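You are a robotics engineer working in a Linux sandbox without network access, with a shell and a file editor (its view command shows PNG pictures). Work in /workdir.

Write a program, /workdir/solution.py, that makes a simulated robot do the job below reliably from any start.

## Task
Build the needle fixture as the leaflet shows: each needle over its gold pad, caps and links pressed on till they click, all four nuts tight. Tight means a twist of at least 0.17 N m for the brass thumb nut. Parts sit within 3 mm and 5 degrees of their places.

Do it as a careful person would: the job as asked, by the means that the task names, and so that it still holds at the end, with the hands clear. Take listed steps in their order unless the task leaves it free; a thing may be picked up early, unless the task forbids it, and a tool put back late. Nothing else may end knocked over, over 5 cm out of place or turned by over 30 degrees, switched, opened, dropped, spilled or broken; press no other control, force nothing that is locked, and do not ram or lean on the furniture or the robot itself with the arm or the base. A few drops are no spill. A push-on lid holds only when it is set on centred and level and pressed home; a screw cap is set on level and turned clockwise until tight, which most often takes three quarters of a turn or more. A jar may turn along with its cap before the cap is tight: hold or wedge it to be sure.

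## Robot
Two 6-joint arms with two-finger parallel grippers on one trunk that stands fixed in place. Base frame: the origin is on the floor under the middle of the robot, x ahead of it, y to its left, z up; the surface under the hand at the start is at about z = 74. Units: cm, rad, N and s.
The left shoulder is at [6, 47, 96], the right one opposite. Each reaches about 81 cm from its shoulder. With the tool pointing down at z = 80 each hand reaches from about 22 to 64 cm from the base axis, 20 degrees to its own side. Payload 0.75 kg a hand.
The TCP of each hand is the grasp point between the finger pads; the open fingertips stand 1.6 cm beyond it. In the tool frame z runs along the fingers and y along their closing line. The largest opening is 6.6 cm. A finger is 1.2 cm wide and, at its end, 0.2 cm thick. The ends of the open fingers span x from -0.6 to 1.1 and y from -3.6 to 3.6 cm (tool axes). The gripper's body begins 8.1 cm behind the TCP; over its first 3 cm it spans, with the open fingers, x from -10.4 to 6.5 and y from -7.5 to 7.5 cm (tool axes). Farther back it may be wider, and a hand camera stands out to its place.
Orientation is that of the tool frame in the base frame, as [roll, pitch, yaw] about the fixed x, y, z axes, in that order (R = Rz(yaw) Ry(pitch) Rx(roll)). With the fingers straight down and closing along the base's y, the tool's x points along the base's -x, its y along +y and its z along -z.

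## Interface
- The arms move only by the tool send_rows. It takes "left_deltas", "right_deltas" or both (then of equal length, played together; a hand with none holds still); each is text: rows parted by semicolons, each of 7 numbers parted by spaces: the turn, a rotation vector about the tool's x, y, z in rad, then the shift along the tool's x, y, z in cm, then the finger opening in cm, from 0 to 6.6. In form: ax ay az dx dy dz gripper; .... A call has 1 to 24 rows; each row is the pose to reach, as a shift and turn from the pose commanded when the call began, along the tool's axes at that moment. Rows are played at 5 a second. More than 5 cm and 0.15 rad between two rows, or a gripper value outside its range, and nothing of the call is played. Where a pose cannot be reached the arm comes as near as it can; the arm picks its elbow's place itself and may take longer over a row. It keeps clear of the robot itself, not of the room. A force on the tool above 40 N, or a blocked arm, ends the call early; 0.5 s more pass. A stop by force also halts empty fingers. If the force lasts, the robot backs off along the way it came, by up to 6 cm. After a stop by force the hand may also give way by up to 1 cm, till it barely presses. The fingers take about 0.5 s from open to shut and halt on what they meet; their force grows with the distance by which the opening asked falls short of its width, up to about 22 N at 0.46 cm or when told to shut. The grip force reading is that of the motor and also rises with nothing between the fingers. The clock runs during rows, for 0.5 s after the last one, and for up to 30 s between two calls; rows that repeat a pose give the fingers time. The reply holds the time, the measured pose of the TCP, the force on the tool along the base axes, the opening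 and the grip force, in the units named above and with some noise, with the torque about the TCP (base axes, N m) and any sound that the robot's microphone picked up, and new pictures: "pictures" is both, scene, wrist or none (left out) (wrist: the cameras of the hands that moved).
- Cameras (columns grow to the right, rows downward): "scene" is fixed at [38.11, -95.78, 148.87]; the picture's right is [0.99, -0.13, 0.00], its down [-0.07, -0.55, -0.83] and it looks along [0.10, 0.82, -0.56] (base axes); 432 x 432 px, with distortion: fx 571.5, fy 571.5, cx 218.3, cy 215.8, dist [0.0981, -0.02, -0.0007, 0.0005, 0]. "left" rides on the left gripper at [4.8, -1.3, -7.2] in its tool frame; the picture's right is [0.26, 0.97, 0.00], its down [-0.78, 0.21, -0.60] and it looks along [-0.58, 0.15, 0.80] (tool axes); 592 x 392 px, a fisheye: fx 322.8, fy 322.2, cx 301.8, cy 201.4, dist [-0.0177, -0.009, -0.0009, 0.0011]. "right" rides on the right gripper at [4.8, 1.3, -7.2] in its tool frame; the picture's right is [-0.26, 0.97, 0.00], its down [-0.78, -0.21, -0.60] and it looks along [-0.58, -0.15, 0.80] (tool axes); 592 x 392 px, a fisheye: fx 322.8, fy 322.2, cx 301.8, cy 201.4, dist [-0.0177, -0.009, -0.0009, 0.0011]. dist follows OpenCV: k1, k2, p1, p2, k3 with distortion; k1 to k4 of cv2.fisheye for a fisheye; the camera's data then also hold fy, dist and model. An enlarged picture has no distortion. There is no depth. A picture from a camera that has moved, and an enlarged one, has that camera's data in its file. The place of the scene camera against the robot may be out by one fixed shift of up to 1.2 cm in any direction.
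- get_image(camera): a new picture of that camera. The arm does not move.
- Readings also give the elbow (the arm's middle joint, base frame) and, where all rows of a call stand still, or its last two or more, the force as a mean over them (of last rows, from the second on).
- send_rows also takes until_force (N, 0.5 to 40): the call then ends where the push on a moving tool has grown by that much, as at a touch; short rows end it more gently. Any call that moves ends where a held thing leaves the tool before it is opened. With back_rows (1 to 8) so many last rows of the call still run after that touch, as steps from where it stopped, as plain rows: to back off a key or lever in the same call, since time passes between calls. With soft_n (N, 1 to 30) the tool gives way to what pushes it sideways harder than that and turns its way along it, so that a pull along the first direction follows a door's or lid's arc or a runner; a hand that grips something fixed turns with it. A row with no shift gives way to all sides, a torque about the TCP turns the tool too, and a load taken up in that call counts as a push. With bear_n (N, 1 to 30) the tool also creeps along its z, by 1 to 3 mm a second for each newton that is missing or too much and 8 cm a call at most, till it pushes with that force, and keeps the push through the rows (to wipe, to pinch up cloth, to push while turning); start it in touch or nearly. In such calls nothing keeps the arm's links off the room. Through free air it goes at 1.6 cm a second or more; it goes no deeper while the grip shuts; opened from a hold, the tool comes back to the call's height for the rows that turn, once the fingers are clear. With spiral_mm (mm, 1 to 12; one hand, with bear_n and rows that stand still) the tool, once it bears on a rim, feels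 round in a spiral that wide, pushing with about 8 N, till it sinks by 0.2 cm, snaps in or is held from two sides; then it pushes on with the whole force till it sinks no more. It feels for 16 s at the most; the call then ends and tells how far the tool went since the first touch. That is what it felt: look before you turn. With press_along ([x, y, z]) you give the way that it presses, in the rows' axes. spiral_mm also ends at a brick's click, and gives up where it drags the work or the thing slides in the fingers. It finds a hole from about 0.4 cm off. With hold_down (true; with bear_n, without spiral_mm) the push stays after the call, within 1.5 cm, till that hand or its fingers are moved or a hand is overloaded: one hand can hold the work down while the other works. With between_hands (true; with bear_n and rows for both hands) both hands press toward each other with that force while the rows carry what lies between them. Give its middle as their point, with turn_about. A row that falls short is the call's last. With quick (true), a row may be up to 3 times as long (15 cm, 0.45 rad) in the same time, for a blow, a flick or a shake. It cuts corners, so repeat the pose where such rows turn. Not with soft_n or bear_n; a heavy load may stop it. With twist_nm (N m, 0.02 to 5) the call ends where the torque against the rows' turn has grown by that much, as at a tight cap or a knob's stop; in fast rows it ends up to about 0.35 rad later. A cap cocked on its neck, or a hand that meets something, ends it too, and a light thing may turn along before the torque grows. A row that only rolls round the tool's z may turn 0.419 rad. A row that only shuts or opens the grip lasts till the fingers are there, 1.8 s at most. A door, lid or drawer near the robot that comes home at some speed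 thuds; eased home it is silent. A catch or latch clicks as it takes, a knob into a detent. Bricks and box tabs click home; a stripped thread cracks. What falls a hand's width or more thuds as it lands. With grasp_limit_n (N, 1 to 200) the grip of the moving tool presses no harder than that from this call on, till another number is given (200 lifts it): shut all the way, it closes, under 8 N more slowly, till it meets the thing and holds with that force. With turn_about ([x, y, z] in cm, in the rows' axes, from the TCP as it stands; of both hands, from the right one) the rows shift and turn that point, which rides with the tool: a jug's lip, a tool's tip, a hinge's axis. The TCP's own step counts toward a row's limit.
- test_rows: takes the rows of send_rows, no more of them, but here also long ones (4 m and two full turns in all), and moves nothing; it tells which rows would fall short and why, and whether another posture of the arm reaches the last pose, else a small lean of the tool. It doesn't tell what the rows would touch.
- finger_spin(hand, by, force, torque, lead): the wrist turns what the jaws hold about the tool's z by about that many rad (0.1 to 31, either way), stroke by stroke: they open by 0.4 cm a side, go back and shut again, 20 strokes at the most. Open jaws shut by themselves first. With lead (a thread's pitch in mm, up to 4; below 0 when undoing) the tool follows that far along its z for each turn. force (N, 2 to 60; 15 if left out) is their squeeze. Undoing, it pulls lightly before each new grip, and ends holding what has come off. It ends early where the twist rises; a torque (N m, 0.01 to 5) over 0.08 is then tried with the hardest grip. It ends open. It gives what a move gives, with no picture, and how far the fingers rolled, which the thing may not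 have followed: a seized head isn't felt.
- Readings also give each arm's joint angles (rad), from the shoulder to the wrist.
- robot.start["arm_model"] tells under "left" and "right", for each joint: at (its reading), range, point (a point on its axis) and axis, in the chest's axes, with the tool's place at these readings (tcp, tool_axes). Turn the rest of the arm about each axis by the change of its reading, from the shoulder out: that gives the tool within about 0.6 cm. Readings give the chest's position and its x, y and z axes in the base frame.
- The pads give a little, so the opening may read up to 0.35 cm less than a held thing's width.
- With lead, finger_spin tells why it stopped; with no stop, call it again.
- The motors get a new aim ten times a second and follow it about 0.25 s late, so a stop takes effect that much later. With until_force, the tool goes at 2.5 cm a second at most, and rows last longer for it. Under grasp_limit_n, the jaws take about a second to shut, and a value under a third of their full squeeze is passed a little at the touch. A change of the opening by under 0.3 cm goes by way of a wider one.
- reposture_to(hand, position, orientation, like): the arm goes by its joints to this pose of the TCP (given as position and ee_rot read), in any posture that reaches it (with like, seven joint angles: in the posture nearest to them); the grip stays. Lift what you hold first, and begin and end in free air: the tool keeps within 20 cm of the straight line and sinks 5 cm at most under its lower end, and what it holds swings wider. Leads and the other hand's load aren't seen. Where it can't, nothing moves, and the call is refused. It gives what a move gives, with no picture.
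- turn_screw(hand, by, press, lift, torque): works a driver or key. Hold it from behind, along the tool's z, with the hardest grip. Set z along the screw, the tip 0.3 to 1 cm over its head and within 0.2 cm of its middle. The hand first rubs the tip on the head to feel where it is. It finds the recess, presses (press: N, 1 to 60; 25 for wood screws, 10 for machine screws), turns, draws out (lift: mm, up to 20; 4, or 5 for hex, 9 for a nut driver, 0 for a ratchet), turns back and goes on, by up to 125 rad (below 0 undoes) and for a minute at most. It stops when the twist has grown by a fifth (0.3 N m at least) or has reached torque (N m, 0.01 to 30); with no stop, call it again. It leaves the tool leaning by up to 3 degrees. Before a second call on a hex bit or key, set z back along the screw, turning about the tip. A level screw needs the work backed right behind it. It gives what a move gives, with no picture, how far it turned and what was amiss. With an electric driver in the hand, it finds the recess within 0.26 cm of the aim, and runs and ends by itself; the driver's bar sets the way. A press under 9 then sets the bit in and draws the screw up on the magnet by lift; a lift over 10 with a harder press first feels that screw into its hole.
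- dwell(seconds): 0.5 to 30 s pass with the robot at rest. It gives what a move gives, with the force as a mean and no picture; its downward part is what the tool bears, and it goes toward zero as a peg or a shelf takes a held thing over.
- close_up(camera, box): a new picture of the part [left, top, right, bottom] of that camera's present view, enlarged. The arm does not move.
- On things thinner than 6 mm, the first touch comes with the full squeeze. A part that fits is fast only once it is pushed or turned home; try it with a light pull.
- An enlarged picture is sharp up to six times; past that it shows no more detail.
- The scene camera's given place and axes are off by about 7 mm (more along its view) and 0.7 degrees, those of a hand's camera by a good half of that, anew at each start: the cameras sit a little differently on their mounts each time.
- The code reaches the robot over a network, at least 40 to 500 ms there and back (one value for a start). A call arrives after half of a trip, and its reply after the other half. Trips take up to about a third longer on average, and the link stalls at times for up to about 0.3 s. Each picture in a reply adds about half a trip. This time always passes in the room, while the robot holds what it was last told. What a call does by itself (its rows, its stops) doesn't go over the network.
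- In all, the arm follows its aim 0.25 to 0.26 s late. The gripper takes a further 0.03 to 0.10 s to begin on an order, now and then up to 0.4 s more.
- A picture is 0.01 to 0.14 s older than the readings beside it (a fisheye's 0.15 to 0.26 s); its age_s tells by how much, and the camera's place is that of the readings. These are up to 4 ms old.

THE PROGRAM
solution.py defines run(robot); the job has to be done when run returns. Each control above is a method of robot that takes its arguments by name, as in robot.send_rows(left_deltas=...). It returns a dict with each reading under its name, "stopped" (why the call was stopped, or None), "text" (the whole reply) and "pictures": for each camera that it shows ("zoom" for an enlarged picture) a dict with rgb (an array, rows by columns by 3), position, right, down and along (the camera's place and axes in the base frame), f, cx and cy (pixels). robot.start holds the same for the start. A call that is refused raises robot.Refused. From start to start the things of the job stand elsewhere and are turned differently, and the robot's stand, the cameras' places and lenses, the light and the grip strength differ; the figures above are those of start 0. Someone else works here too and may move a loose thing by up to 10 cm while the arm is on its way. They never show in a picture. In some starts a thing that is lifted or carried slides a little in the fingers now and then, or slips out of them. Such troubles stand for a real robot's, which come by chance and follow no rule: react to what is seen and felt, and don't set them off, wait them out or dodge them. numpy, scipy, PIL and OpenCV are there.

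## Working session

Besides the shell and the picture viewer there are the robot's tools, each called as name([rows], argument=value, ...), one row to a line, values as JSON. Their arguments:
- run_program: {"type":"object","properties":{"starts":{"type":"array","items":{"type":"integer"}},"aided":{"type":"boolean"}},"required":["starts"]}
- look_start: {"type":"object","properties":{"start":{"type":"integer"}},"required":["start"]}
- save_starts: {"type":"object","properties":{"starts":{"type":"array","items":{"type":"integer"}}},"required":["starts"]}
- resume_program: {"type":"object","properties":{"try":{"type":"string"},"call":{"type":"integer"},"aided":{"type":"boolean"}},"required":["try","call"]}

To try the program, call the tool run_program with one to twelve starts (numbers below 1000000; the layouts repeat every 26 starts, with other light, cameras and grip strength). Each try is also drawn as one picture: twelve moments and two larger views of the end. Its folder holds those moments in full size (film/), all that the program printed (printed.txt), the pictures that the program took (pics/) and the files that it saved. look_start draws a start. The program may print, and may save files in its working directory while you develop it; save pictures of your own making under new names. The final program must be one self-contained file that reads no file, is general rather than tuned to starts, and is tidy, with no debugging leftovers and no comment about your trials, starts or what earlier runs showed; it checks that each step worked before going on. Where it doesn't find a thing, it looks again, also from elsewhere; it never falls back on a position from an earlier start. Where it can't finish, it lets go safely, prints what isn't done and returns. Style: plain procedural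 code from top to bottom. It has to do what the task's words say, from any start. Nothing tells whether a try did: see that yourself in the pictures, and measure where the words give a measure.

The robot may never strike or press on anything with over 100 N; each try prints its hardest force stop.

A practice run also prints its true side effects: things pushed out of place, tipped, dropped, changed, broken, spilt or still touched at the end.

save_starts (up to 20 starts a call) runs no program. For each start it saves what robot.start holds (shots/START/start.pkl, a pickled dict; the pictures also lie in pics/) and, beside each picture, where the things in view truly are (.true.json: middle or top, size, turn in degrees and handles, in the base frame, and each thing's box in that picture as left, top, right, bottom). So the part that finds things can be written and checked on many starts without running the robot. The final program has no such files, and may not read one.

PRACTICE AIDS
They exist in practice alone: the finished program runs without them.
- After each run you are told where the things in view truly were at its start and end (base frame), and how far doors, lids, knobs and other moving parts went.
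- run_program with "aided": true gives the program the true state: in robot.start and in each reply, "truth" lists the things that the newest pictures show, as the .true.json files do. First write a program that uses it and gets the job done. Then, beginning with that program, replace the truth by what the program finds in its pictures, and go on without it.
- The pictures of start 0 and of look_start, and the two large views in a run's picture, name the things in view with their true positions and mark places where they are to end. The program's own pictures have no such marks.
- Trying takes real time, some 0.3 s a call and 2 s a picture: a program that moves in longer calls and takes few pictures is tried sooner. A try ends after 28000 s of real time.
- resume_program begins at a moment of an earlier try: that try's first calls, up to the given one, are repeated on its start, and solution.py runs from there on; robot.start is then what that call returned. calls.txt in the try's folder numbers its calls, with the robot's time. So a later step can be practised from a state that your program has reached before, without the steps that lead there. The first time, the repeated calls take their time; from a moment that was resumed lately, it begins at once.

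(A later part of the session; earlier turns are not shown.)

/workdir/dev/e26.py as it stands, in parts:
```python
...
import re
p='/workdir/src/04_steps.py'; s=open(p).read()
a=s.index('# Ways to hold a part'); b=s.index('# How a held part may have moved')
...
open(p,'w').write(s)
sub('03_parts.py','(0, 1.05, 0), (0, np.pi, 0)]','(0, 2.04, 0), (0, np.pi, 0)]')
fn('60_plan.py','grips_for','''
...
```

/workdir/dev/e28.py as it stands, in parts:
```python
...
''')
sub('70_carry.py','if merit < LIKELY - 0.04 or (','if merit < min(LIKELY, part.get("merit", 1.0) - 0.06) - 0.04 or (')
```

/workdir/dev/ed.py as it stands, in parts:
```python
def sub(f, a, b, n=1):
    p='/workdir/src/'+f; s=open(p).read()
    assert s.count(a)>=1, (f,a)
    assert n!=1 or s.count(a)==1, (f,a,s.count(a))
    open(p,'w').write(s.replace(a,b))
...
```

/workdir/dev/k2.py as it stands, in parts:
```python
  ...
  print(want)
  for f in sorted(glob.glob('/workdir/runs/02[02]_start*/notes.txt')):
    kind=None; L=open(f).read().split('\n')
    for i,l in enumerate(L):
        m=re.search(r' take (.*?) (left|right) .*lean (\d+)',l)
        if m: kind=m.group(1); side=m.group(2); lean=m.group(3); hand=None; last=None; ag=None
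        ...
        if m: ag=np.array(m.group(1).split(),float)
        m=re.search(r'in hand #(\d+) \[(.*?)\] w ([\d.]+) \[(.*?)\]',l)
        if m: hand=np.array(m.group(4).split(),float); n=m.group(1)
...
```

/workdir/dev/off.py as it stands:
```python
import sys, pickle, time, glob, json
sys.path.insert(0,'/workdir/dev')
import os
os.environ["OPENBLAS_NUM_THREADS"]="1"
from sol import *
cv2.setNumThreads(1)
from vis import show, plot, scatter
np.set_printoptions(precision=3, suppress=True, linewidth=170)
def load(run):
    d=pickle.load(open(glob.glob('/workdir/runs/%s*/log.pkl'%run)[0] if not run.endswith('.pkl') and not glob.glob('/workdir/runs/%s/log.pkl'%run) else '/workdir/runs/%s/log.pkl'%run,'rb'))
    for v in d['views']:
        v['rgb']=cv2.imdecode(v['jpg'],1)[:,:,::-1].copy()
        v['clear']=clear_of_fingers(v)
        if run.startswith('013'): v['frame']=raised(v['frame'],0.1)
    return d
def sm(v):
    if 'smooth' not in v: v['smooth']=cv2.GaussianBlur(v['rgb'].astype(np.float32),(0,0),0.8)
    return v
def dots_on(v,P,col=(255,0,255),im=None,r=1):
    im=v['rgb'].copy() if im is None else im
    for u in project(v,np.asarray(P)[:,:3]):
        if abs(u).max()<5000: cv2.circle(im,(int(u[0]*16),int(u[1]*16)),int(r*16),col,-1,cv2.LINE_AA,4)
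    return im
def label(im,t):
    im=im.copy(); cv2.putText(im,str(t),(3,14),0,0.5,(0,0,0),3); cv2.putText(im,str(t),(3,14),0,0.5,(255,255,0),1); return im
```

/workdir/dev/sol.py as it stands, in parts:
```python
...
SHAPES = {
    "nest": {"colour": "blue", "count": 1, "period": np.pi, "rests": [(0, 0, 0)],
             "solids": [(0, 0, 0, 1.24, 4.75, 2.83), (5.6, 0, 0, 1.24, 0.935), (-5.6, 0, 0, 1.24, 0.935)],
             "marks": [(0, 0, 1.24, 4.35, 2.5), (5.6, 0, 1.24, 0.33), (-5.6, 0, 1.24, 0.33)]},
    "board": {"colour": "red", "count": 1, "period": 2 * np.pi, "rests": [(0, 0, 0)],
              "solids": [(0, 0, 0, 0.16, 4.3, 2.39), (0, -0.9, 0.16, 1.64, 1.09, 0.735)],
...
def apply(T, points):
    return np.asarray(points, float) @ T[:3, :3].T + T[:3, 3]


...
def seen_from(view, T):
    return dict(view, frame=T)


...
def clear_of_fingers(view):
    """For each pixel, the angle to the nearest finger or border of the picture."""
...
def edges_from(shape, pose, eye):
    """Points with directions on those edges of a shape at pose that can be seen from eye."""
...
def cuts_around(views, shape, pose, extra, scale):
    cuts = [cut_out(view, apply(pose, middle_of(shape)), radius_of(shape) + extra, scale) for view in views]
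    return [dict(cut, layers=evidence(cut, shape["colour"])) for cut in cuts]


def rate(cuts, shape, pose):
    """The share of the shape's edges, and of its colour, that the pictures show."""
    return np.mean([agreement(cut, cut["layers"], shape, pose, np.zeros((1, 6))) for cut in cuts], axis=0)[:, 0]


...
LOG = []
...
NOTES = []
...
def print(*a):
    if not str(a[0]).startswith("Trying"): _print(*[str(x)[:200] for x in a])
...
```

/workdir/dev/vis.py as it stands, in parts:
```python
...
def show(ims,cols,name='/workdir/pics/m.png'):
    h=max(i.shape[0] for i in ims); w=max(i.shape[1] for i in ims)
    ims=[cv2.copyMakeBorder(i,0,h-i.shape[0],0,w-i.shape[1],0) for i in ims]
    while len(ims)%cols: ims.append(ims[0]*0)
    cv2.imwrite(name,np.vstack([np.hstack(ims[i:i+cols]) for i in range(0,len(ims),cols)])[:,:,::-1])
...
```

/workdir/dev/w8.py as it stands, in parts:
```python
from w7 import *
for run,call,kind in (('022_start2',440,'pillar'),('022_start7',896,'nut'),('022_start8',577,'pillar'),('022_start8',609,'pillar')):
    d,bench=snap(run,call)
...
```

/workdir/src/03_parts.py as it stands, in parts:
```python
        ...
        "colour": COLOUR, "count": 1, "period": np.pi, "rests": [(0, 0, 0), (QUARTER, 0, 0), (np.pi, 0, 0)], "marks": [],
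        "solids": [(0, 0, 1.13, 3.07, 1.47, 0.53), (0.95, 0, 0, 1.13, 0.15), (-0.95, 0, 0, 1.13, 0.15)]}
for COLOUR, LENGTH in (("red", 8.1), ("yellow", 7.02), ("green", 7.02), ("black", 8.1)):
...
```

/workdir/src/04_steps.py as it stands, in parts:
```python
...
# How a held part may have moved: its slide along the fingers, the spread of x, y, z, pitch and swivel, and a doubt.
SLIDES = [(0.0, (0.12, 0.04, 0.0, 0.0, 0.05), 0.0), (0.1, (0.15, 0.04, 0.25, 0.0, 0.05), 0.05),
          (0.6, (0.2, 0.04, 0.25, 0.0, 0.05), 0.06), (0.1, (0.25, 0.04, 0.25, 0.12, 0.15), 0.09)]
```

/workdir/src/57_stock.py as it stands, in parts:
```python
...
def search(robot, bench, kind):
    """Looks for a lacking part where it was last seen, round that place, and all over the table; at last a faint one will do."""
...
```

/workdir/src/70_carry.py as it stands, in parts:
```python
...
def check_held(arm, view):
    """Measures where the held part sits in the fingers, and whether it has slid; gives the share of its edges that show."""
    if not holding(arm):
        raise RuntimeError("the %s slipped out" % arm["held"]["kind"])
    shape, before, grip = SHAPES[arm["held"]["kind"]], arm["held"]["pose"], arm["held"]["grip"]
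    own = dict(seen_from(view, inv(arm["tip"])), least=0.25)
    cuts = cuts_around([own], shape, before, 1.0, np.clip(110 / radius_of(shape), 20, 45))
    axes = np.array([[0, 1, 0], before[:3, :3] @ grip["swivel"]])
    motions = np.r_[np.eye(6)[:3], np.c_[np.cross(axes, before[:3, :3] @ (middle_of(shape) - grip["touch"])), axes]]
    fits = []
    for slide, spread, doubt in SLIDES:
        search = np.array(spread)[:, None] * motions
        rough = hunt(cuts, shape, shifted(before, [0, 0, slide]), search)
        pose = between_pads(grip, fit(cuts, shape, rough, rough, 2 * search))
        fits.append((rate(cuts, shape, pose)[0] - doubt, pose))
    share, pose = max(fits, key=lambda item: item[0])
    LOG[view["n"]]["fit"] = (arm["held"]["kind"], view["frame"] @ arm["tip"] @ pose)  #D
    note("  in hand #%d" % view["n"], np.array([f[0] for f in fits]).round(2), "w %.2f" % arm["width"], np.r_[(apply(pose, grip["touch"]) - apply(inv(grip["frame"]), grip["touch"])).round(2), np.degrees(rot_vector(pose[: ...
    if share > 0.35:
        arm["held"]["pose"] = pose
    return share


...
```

View /workdir/pics/m.png

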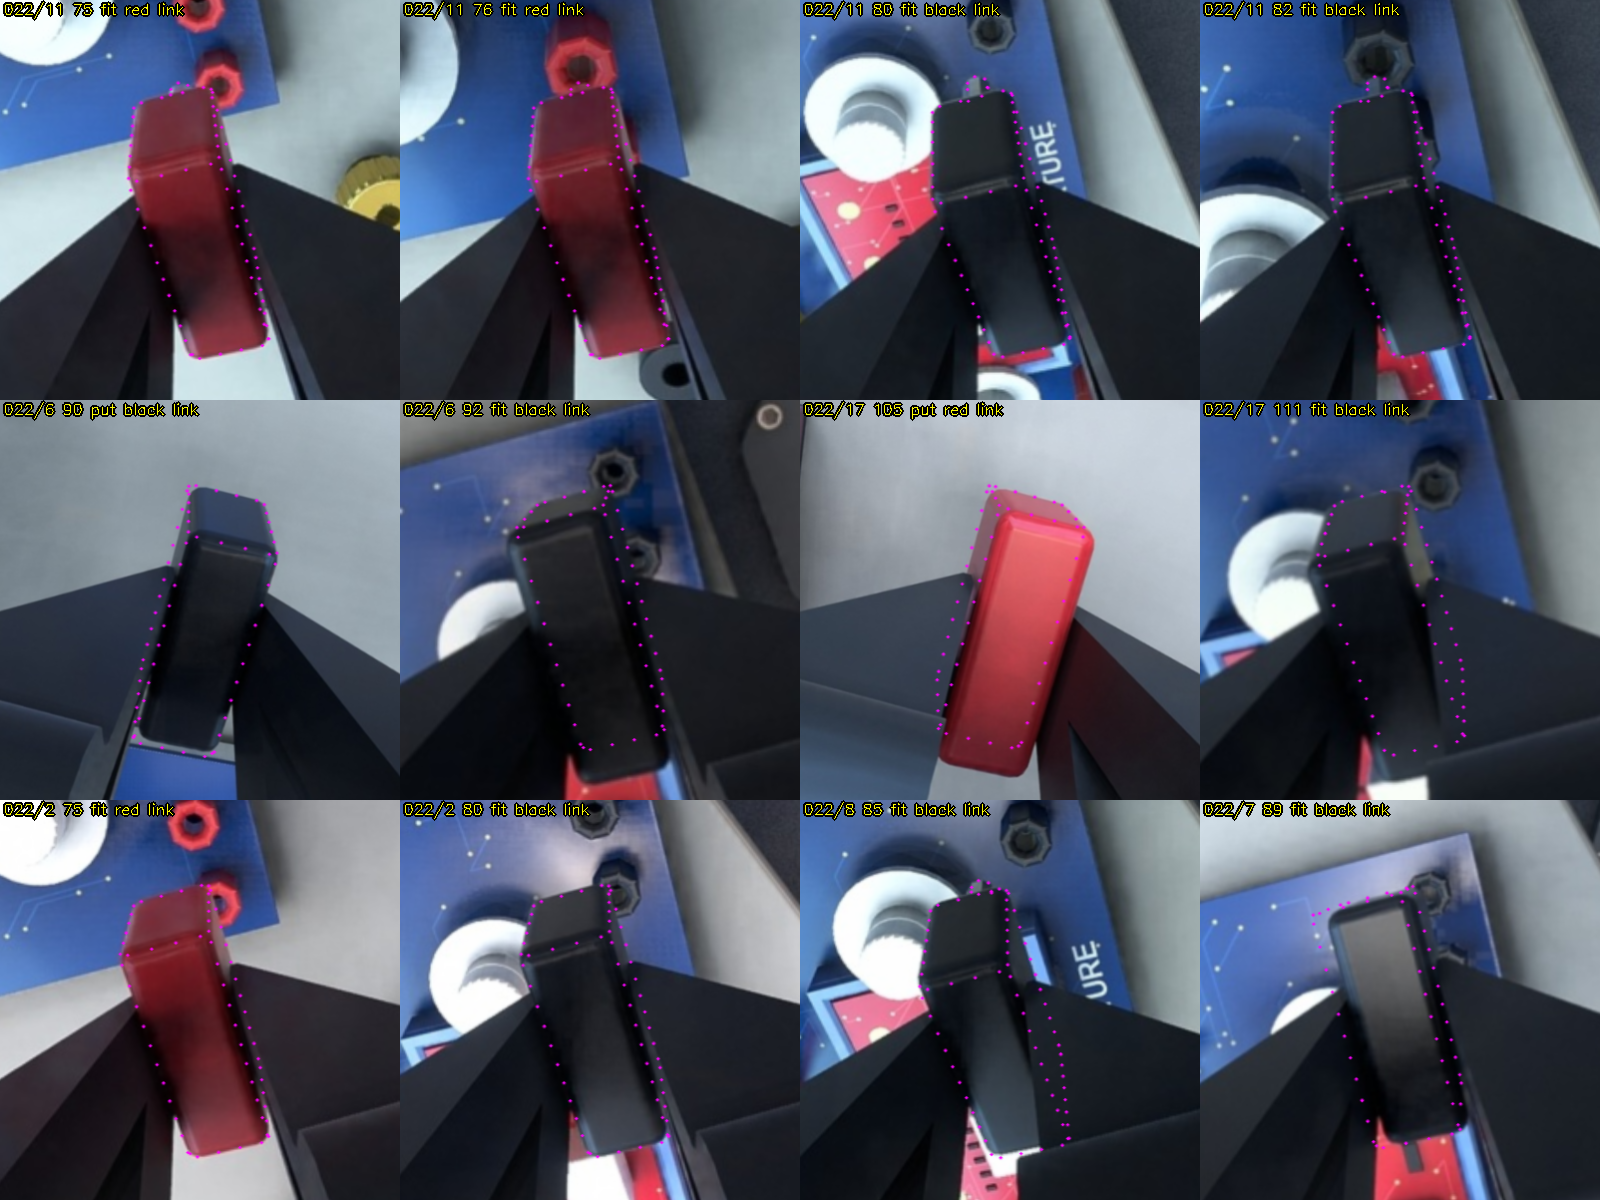

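```bash
cd /workdir/dev; cat > e30.py <<'EOF'
from ed import *
sub('04_steps.py','''SLIDES = [(0.0, (0.12, 0.04, 0.0, 0.0, 0.05), 0.0), (0.1, (0.15, 0.04, 0.25, 0.0, 0.05), 0.05),
          (0.6, (0.2, 0.04, 0.25, 0.0, 0.05), 0.06), (0.1, (0.25, 0.04, 0.25, 0.12, 0.15), 0.09)]''',
'''SLIDES = [(0.0, (0.12, 0.04, 0.0, 0.0, 0.05), 0.0), (0.1, (0.15, 0.04, 0.15, 0.0, 0.05), 0.03),
          (0.5, (0.2, 0.04, 0.2, 0.0, 0.05), 0.03), (0.1, (0.25, 0.04, 0.25, 0.12, 0.15), 0.11)]''')
sub('70_carry.py','''        fits.append((rate(cuts, shape, pose)[0] - doubt, pose))
    share, pose = max(fits, key=lambda item: item[0])
''','''        _, aside, along = np.abs(apply(pose, grip["touch"]) - apply(before, grip["touch"]) * [1, 0, 1])
        fits.append((rate(cuts, shape, pose)[0] - doubt - 0.15 * along - max(0.0, aside - 0.05), pose))
    share, pose = max(fits, key=lambda item: item[0])
''')
EOF
python3 e30.py; ./build.sh; cat > k3.py <<'EOF'
from off import *
import re,sol
want=sys.argv[1]
if len(sys.argv)>2:
    dl=float(sys.argv[2])
    for c in ('red','black'): SHAPES[c+' link']['solids'][0]=(0,0,1.1+dl,3.1-dl,1.5-dl,0.55-dl*0.7)
errs=[];shares=[]
for f in sorted(glob.glob('/workdir/runs/02[02]_start*/notes.txt')):
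    run=f.split('/')[-2]; d=pickle.load(open(f.replace('notes.txt','log.pkl'),'rb'))
    kind=None; out=[]
    for l in open(f):
        m=re.search(r' take (.*?) (left|right) ',l)
        if m:
            kind=m.group(1); cur=dict(ns=[],z=None); 
            if want in kind: out.append(cur)
        m=re.search(r'in hand #(\d+) \[(.*?)\] w ([\d.]+) \[(.*?)\]',l)
        if m: cur['ns'].append(int(m.group(1))); cur['hand']=np.array(m.group(4).split(),float)
        m=re.search(r'(press \d+|sink to -0.05) \[(.*?)\]',l)
        if m and cur['ns']: cur['last']=cur['hand'][2]+float(m.group(2).split()[2])
        if 'FITTED' in l and 'last' in cur: cur['z']=cur['last']
    for cur in out:
        if not cur['ns']: continue
        held=None
        for n in cur['ns'][:2]:
            v=d['views'][n]; v['rgb']=cv2.imdecode(v['jpg'],1)[:,:,::-1].copy(); v['clear']=clear_of_fingers(v)
            held=held or v['held']; z0=(apply(held['pose'],held['grip']['touch'])-apply(inv(held['grip']['frame']),held['grip']['touch']))[2]
            arm=dict(held=held,width=v['width'],tip=v['tip']); sol.LOG[:]=[{}]*300; sol.NOTES.clear()
            sh=check_held(arm,v)
            if n==cur['ns'][0]: zp=z0; first=sol.NOTES[-1]
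        z=(apply(held['pose'],held['grip']['touch'])-apply(inv(held['grip']['frame']),held['grip']['touch']))[2]
        if cur['z'] is not None: errs.append(z-cur['z']); shares.append(sh)
        if len(sys.argv)<4: print(run[2:].ljust(10),held['kind'][:5],'pick %.2f'%zp,'true',None if cur['z'] is None else round(cur['z'],2),'old %.2f'%cur['hand'][2],re.sub(' +',' ',first[18:]))
print(np.mean(errs),np.std(errs),np.abs(errs).max(),np.mean(shares))
EOF
python3 k3.py link; for d in 0.0 0.055 0.08 0.11; do python3 k3.py link $d q; done
```

```text
2460 solution.py
0_start0   red l pick 0.04 true 0.11 old 0.51 d #72 [0.59 0.47 0.47 0.35] w 2.92 [ 0.02 0.02 0.04 -0. -0.1 0. ]
0_start0   black pick 0.00 true None old 0.00 d #75 [0.48 0.44 0.34 0.38] w 1.00 [0.01 0.12 0. 0. 0.1 0. ]
0_start0   black pick 0.29 true 0.45 old 0.63 d #77 [0.5 0.49 0.49 0.6 ] w 1.01 [ 0.18 0. 0.63 -0. -3.7 0. ]
0_start1   red l pick -0.01 true -0.29 old 0.17 d #102 [0.5 0.58 0.58 0.52] w 1.02 [-0.03 0.02 0.19 0. -0. 0. ]
0_start1   black pick -0.02 true None old -0.02 d #107 [0.64 0.56 0.5 0.44] w 1.02 [ 0.05 0.02 -0.02 0. 0. 0. ]
0_start1   black pick 0.07 true 0.11 old 0.27 d #109 [0.51 0.49 0.5 0.48] w 0.99 [ 0.13 -0.05 0.07 -0. 0.3 0. ]
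0_start12  red l pick 0.32 true None old 0.76 d #79 [0.68 0.78 0.79 0.73] w 2.88 [ 0.33 0.05 0.81 0. 0.7 -0. ]
0_start12  red l pick -0.05 true 0.21 old 0.28 d #81 [0.55 0.57 0.58 0.55] w 0.99 [-0.19 -0.05 0.4 0. 0.1 0. ]
0_start13  black pick -0.03 true None old 0.18 d #50 [0.61 0.63 0.63 0.59] w 1.01 [-0.05 -0.01 0.19 0. -0.2 0. ]
0_start13  red l pick 0.08 true 0.14 old 0.32 d #78 [0.41 0.57 0.57 0.49] w 1.01 [-0.18 0.06 0.37 0. -0.5 0. ]
0_start13  black pick -0.00 true 0.25 old 0.30 d #81 [0.42 0.31 0.29 0.29] w 0.96 [ 0.19 0.12 -0. 0. 0.1 0. ]
0_start3   red l pick -0.08 true 0.09 old 0.14 d #75 [0.5 0.45 0.45 0.59] w 1.02 [ 0.16 0.05 0.11 0. -2.2 0. ]
0_start3   black pick -0.03 true None old 0.23 d #79 [0.68 0.72 0.72 0.63] w 0.99 [-0.09 0.04 0.22 0. 0.1 0. ]
0_start3   black pick -0.37 true -0.35 old -0.22 d #81 [0.54 0.5 0.51 0.62] w 1.00 [ 0.16 0.01 -0.22 0. -2.5 0. ]
0_start4   red l pick 0.12 true None old 0.43 d #82 [0.41 0.44 0.46 0.39] w 2.90 [-0.15 0.12 0.49 -0. -0. -0. ]
0_start4   red l pick 0.26 true None old 0.78 d #84 [0.5 0.53 0.53 0.46] w 2.87 [-0.36 0.12 0.77 0. -0.3 0. ]
0_start4   red l pick -0.38 true -0.3 old -0.38 d #86 [ 0.67 0.37 -0.01 0.48] w 1.01 [ 0.17 0.05 -0.38 0. 0. 0. ]
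0_start4   black pick 0.06 true None old 0.34 d #90 [0.61 0.63 0.63 0.57] w 1.00 [-0.09 0.05 0.33 0. -0. 0. ]
0_start4   black pick 0.06 true 0.21 old 0.06 d #92 [0.61 0.25 0.16 0.4 ] w 1.04 [-0.26 0.05 0.06 0. -0.4 0. ]
0_start5   red l pick 0.05 true 0.04 old 0.05 d #79 [0.49 0.51 0.51 0.34] w 1.01 [-0.1 0. 0.24 0. -0.1 -0. ]
0_start5   black pick 0.05 true None old 0.29 d #86 [0.66 0.73 0.73 0.65] w 0.97 [0.04 0.05 0.3 0. 0.1 0. ]
0_start5   black pick -0.05 true -0.08 old 0.15 d #88 [0.65 0.66 0.66 0.57] w 1.01 [-0.25 0. 0.15 0. -0.1 0. ]
0_start9   red l pick 0.04 true 0.48 old 0.57 d #76 [0.29 0.48 0.47 0.37] w 0.99 [-0.04 0.03 0.62 0. -0.2 0. ]
0_start9   black pick 0.01 true None old 0.50 d #80 [0.52 0.66 0.66 0.61] w 0.99 [-0.13 0.02 0.51 0. 0.1 0. ]
0_start9   black pick 0.25 true 0.32 old 0.45 d #82 [0.43 0.53 0.53 0.45] w 0.99 [ 0.06 -0.02 0.46 0. 0.1 0. ]
2_start10  black pick -0.03 true None old 0.19 d #50 [0.68 0.71 0.71 0.59] w 0.96 [-0.09 -0.01 0.19 0. 0.3 0. ]
2_start10  red l pick 0.03 true 0.23 old 0.33 d #74 [0.47 0.46 0.47 0.42] w 1.00 [-0.25 0.05 0.34 0. -0.3 0. ]
2_start10  black pick 0.06 true 0.24 old 0.31 d #77 [0.5 0.56 0.57 0.4 ] w 0.97 [-0.06 -0.01 0.32 0. 0.1 0. ]
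2_start11  red l pick -0.10 true 0.02 old 0.13 d #75 [0.46 0.52 0.52 0.54] w 0.98 [-0.23 -0.03 0.13 0. 4.1 0. ]
2_start11  black pick 0.06 true None old 0.22 d #78 [0.68 0.72 0.72 0.63] w 1.00 [-0.16 0.04 0.23 0. -0.1 0. ]
2_start11  black pick -0.12 true 0.08 old 0.08 d #80 [0.47 0.56 0.56 0.64] w 0.98 [-0.03 -0. 0.09 0. 3.6 0. ]
2_start14  red l pick 0.05 true None old 0.05 d #73 [0.43 0.35 0.24 0.31] w 0.99 [-0.13 0.07 0.05 -0. 0. 0. ]
2_start14  red l pick -0.20 true -0.1 old 0.06 d #75 [0.57 0.64 0.64 0.58] w 1.00 [-0.15 -0.03 0.08 0. -0.2 0. ]
2_start14  black pick 0.14 true None old 0.73 d #78 [0.63 0.56 0.57 0.48] w 2.90 [-0.22 -0.04 0.14 0. -0. -0. ]
2_start14  black pick 0.06 true 0.12 old 0.33 d #80 [0.43 0.54 0.54 0.47] w 1.00 [-0.32 -0.01 0.33 0. -0. 0. ]
2_start17  black pick 0.11 true None old 0.11 d #89 [0.7 0.52 0.58 0.61] w 0.99 [-0.09 0.05 0.11 0. 0.1 0. ]
2_start17  red l pick -0.10 true None old 1.05 d #105 [0.47 0.46 0.31 0.38] w 1.01 [ 0.1 -0. -0.1 0. 0. 0. ]
2_start17  red l pick -0.04 true 0.06 old -0.04 d #107 [0.63 0.56 0.28 0.49] w 1.02 [-0.03 0.03 -0.04 0. -0.2 0. ]
2_start17  black pick -0.04 true None old 1.19 d #111 [0.55 0.34 0.35 0.38] w 0.99 [-0.03 0.05 -0.04 0. 0.1 0. ]
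2_start17  black pick 0.33 true None old 1.00 d #121 [0.63 0.51 0.53 0.32] w 2.89 [ 0.12 0.01 0.33 -0. -0.3 0. ]
2_start17  black pick 0.08 true 0.2 old 0.32 d #123 [0.55 0.4 0.28 0.32] w 1.01 [-0. 0.03 0.08 0. 0.2 0. ]
2_start2   red l pick -0.11 true -0.07 old 0.09 d #75 [0.63 0.65 0.66 0.58] w 0.96 [-0.08 -0.04 0.1 0. 0. 0. ]
2_start2   black pick 0.16 true None old 0.43 d #78 [0.73 0.74 0.46 0.69] w 2.88 [ 0.05 -0.02 0.42 -0. 0.6 0. ]
2_start2   black pick -0.05 true 0.07 old 0.25 d #80 [0.45 0.55 0.54 0.5 ] w 1.00 [-0.19 -0.02 0.25 0. -0.1 0. ]
2_start6   red l pick -0.00 true 0.07 old 0.24 d #87 [0.41 0.54 0.54 0.4 ] w 0.97 [-0.14 0.02 0.25 0. 0. -0. ]
2_start6   black pick 0.12 true None old 0.12 d #90 [0.76 0.7 0.7 0.65] w 0.99 [-0.09 -0.02 0.12 0. -0. 0. ]
2_start6   black pick -0.15 true None old 1.12 d #92 [0.37 0.37 0.27 0.29] w 0.97 [-0.02 -0.12 -0.15 0. 0.2 0. ]
2_start7   red l pick -0.17 true -0.04 old 0.11 d #84 [0.52 0.51 0.51 0.21] w 0.96 [-0.12 -0.06 -0.17 0. 0.2 -0. ]
2_start7   black pick -0.00 true 0.14 old -0.00 d #89 [0.42 0.22 0.42 0.1 ] w 0.98 [ 0.15 -0.12 -0. 0. 0.1 0. ]
2_start8   red l pick 0.02 true 0.17 old 0.26 d #79 [0.51 0.54 0.54 0.22] w 1.01 [0. 0.02 0.3 0. 0.3 0. ]
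2_start8   black pick 0.12 true None old 0.46 d #83 [0.46 0.51 0.51 0.52] w 1.00 [-0.09 0.05 0.46 0. -3.8 0. ]
2_start8   black pick 0.15 true 0.57 old 0.53 d #85 [0.51 0.44 0.16 0.52] w 1.01 [-0.2 -0. 0.52 0. 3.6 0. ]
0.09417084325939688 0.1385110766295747 0.4791996231336113 0.5778399764539196
0.268433138532818 0.21559306167240988 0.701862521867255 0.5800617130343727
-0.06051584809892847 0.10947372438419124 0.3453225266409432 0.574888781296104
-0.14637600347523524 0.12251788810422308 0.4184245689440622 0.5682537883296901
-0.24383156741797493 0.1651994701940943 0.4861185432595436 0.5199282764167522
```

```bash
cd /workdir/dev; cat > e31.py <<'EOF'
from ed import *
sub('03_parts.py','(0, 0, 1.13, 3.07, 1.47, 0.53)','(0, 0, 1.15, 3.05, 1.45, 0.53)')
sub('04_steps.py','''SLIDES = [(0.0, (0.12, 0.04, 0.0, 0.0, 0.05), 0.0), (0.1, (0.15, 0.04, 0.15, 0.0, 0.05), 0.03),
          (0.5, (0.2, 0.04, 0.2, 0.0, 0.05), 0.03), (0.1, (0.25, 0.04, 0.25, 0.12, 0.15), 0.11)]''',
'''SLIDES = [(0.0, (0.12, 0.02, 0.0, 0.0, 0.05), 0.0), (0.1, (0.15, 0.02, 0.15, 0.0, 0.05), 0.03),
          (0.5, (0.2, 0.02, 0.2, 0.0, 0.05), 0.03), (0.1, (0.25, 0.02, 0.25, 0.12, 0.15), 0.11)]''')
EOF
python3 e31.py; ./build.sh; python3 k3.py link | cut -c1-130
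```

```text
2460 solution.py
0_start0   red l pick 0.04 true 0.11 old 0.51 d #72 [0.6 0.49 0.49 0.41] w 2.92 [ 0.01 0.03 0.04 -0. -0.1 0. ]
0_start0   black pick 0.00 true None old 0.00 d #75 [0.56 0.55 0.55 0.41] w 1.00 [0.01 0.03 0. 0. 0.1 0. ]
0_start0   black pick 0.29 true 0.45 old 0.63 d #77 [0.62 0.59 0.59 0.54] w 1.01 [ 0.27 0.05 0.29 -0. 0.2 -0. ]
0_start1   red l pick -0.01 true -0.29 old 0.17 d #102 [0.64 0.58 0.59 0.53] w 1.02 [ 0.07 -0.01 -0.01 0. -0. 0. ]
0_start1   black pick -0.02 true None old -0.02 d #107 [0.66 0.51 0.5 0.45] w 1.02 [ 0.06 0.02 -0.02 0. 0. 0. ]
0_start1   black pick 0.07 true 0.11 old 0.27 d #109 [0.53 0.55 0.55 0.52] w 0.99 [ 0.08 -0.07 0.2 -0. 0.3 0. ]
0_start12  red l pick 0.32 true None old 0.76 d #79 [0.74 0.8 0.79 0.73] w 2.88 [ 0.34 0.02 0.79 0. 0.7 -0. ]
0_start12  red l pick -0.05 true 0.21 old 0.28 d #81 [0.62 0.6 0.61 0.56] w 0.99 [ 0.06 0.06 -0.05 0. 0.1 0. ]
0_start13  black pick -0.03 true None old 0.18 d #50 [0.64 0.64 0.64 0.6 ] w 1.01 [ 0.04 0.02 -0.03 0. -0.2 0. ]
0_start13  red l pick 0.08 true 0.14 old 0.32 d #78 [0.51 0.59 0.59 0.38] w 1.01 [-0.12 0.04 0.24 0. -0.5 0. ]
0_start13  black pick -0.00 true 0.25 old 0.30 d #81 [0.53 0.53 0.53 0.46] w 0.96 [0.05 0.01 0.18 0. 0.1 0. ]
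0_start3   red l pick -0.08 true 0.09 old 0.14 d #75 [0.56 0.48 0.48 0.58] w 1.02 [ 0.21 0.04 0.03 0. -2.1 0. ]
0_start3   black pick -0.03 true None old 0.23 d #79 [0.6 0.61 0.61 0.65] w 0.99 [-0.01 0.02 0.13 0. -2.2 0. ]
0_start3   black pick -0.37 true -0.35 old -0.22 d #81 [0.47 0.47 0.46 0.63] w 1.00 [ 0.21 0.01 -0.32 0. -2.7 0. ]
0_start4   red l pick 0.12 true None old 0.43 d #82 [0.67 0.48 0.64 0.51] w 2.90 [ 0.02 0.02 0.12 -0. -0. -0. ]
0_start4   red l pick 0.26 true None old 0.78 d #84 [0.56 0.65 0.55 0.65] w 2.87 [-0.26 0.09 0.57 0. -0.3 0. ]
0_start4   red l pick -0.38 true -0.3 old -0.38 d #86 [0.7 0.54 0.54 0.45] w 1.01 [ 0.19 0.05 -0.38 0. 0. 0. ]
0_start4   black pick 0.06 true None old 0.34 d #90 [0.68 0.68 0.68 0.54] w 1.00 [ 0.01 0.01 0.06 0. -0. 0. ]
0_start4   black pick 0.06 true 0.21 old 0.06 d #92 [0.52 0.32 0.29 0.41] w 1.04 [-0.24 0.06 0.06 0. -0.4 0. ]
0_start5   red l pick 0.05 true 0.04 old 0.05 d #79 [0.58 0.53 0.52 0.33] w 1.01 [-0. 0.05 0.05 0. -0.1 -0. ]
0_start5   black pick 0.05 true None old 0.29 d #86 [0.79 0.61 0.61 0.64] w 0.97 [0.15 0.01 0.05 0. 0.1 0. ]
0_start5   black pick -0.05 true -0.08 old 0.15 d #88 [0.72 0.69 0.69 0.43] w 1.01 [-0.16 0.04 -0.05 0. -0.1 0. ]
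0_start9   red l pick 0.04 true 0.48 old 0.57 d #76 [0.33 0.52 0.52 0.45] w 0.99 [-0.01 0.02 0.54 0. -0.2 0. ]
0_start9   black pick 0.01 true None old 0.50 d #80 [0.51 0.67 0.68 0.45] w 0.99 [-0.09 0.02 0.43 0. 0.1 0. ]
0_start9   black pick 0.25 true 0.32 old 0.45 d #82 [0.51 0.53 0.53 0.44] w 0.99 [ 0.11 -0.01 0.34 0. 0.1 0. ]
2_start10  black pick -0.03 true None old 0.19 d #50 [0.75 0.73 0.74 0.62] w 0.96 [ 0.01 0.04 -0.03 0. 0.3 0. ]
2_start10  red l pick 0.03 true 0.23 old 0.33 d #74 [0.56 0.55 0.54 0.44] w 1.00 [-0.11 0.05 0.03 0. -0.3 0. ]
2_start10  black pick 0.06 true 0.24 old 0.31 d #77 [0.61 0.59 0.58 0.42] w 0.97 [0.06 0.02 0.06 0. 0.1 0. ]
2_start11  red l pick -0.10 true 0.02 old 0.13 d #75 [0.57 0.56 0.56 0.43] w 0.98 [-0.06 0.02 -0.1 0. -0.3 0. ]
2_start11  black pick 0.06 true None old 0.22 d #78 [0.74 0.71 0.71 0.58] w 1.00 [-0.09 0.01 0.06 0. -0.1 0. ]
2_start11  black pick -0.12 true 0.08 old 0.08 d #80 [0.64 0.69 0.68 0.63] w 0.98 [0.04 0.01 0.03 0. 0. 0. ]
2_start14  red l pick 0.05 true None old 0.05 d #73 [0.45 0.36 0.29 0.22] w 0.99 [-0.13 0.07 0.05 -0. 0. 0. ]
2_start14  red l pick -0.20 true -0.1 old 0.06 d #75 [0.66 0.64 0.64 0.49] w 1.00 [-0.02 0. -0.2 0. -0.2 0. ]
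2_start14  black pick 0.14 true None old 0.73 d #78 [0.48 0.59 0.58 0.44] w 2.90 [-0.41 0.08 0.62 0. -0. -0. ]
2_start14  black pick 0.06 true 0.12 old 0.33 d #80 [0.4 0.39 0.4 0.48] w 1.00 [-0.19 0.01 0.17 0. -2.3 0. ]
2_start17  black pick 0.11 true None old 0.11 d #89 [0.71 0.63 0.44 0.6 ] w 0.99 [-0.07 0.05 0.11 0. 0.1 0. ]
2_start17  red l pick -0.10 true None old 1.05 d #105 [0.53 0.47 0.24 0.37] w 1.01 [ 0.12 0. -0.1 0. 0. 0. ]
2_start17  red l pick -0.04 true 0.06 old -0.04 d #107 [0.64 0.48 0.34 0.49] w 1.02 [-0.01 0.03 -0.04 0. -0.2 0. ]
2_start17  black pick -0.04 true None old 1.19 d #111 [0.56 0.47 0.35 0.38] w 0.99 [-0.01 0.05 -0.04 0. 0.1 0. ]
2_start17  black pick 0.33 true None old 1.00 d #121 [0.62 0.55 0.5 0.38] w 2.89 [ 0.12 -0.02 0.33 -0. -0.3 0. ]
2_start17  black pick 0.08 true 0.2 old 0.32 d #123 [0.55 0.41 0.39 0.33] w 1.01 [0.02 0.03 0.08 0. 0.2 0. ]
2_start2   red l pick -0.11 true -0.07 old 0.09 d #75 [0.67 0.67 0.67 0.54] w 0.96 [ 0.01 0. -0.11 0. 0. 0. ]
2_start2   black pick 0.16 true None old 0.43 d #78 [0.86 0.75 0.46 0.42] w 2.88 [ 0.16 0.02 0.16 -0. 0.6 0. ]
2_start2   black pick -0.05 true 0.07 old 0.25 d #80 [0.53 0.58 0.57 0.42] w 1.00 [-0.13 0. 0.13 0. -0.1 0. ]
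2_start6   red l pick -0.00 true 0.07 old 0.24 d #87 [0.56 0.58 0.58 0.49] w 0.97 [-0.1 0.01 0.15 0. 0. -0. ]
2_start6   black pick 0.12 true None old 0.12 d #90 [0.76 0.75 0.75 0.66] w 0.99 [-0.07 -0.01 0.12 0. -0. 0. ]
2_start6   black pick -0.15 true None old 1.12 d #92 [0.32 0.38 0.32 0.36] w 0.97 [ 0.05 -0.04 0.46 0. 0.2 0. ]
2_start7   red l pick -0.17 true -0.04 old 0.11 d #84 [0.55 0.52 0.52 0.42] w 0.96 [-0.09 -0.07 -0.17 0. 0.2 -0. ]
2_start7   black pick -0.00 true 0.14 old -0.00 d #89 [0.46 0.41 0.32 0.38] w 0.98 [ 0.14 -0.12 -0. 0. 0.1 0. ]
2_start8   red l pick 0.02 true 0.17 old 0.26 d #79 [0.55 0.55 0.42 0.26] w 1.01 [0.04 0.02 0.19 0. 0.3 0. ]
2_start8   black pick 0.12 true None old 0.46 d #83 [0.57 0.54 0.54 0.52] w 1.00 [0.01 0.01 0.12 0. 0.2 0. ]
2_start8   black pick 0.15 true 0.57 old 0.53 d #85 [0.5 0.25 0.25 0.33] w 1.01 [-0.02 0.08 0.15 0. 0.2 0. ]
-0.03074663325224638 0.13131202531343716 0.4184245689440622 0.5886775649579464
```

```bash
cd /workdir/dev; cat > k4.py <<'EOF'
from off import *
import sol
ims=[]
for run,n in (('022_start6',92),('022_start7',89),('022_start8',85),('022_start14',80)):
    d=pickle.load(open('/workdir/runs/%s/log.pkl'%run,'rb'))
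    v=d['views'][n]; v['rgb']=cv2.imdecode(v['jpg'],1)[:,:,::-1].copy(); v['clear']=clear_of_fingers(v)
    held=v['held']; sh=SHAPES[held['kind']]; own=dict(seen_from(v,inv(v['tip'])),least=0.25)
    p0=held['pose'].copy()
    c=cuts_around([own],sh,p0,1.0,80)[0]; c['rgb']=(255*(c['rgb']/255).clip(0,1)**0.55).astype(np.uint8)
    arm=dict(held=held,width=v['width'],tip=v['tip']); sol.LOG[:]=[{}]*300; check_held(arm,v)
    im=dots_on(c,edges_from(sh,p0,c['frame'][:3,3]),(0,255,0),r=1.2); im=dots_on(c,edges_from(sh,held['pose'],c['frame'][:3,3]),im=im,r=1.2)
    im[c['clear']<0.008]//=2
    ims.append(label(im,run+' %d'%n))
    e=c['layers']; ims.append((np.linalg.norm(e[...,:2],axis=2)*255).astype(np.uint8)[...,None].repeat(3,2))
show(ims[::2]+ims[1::2],4)
EOF
python3 k4.py
```

```text
(no output)
```

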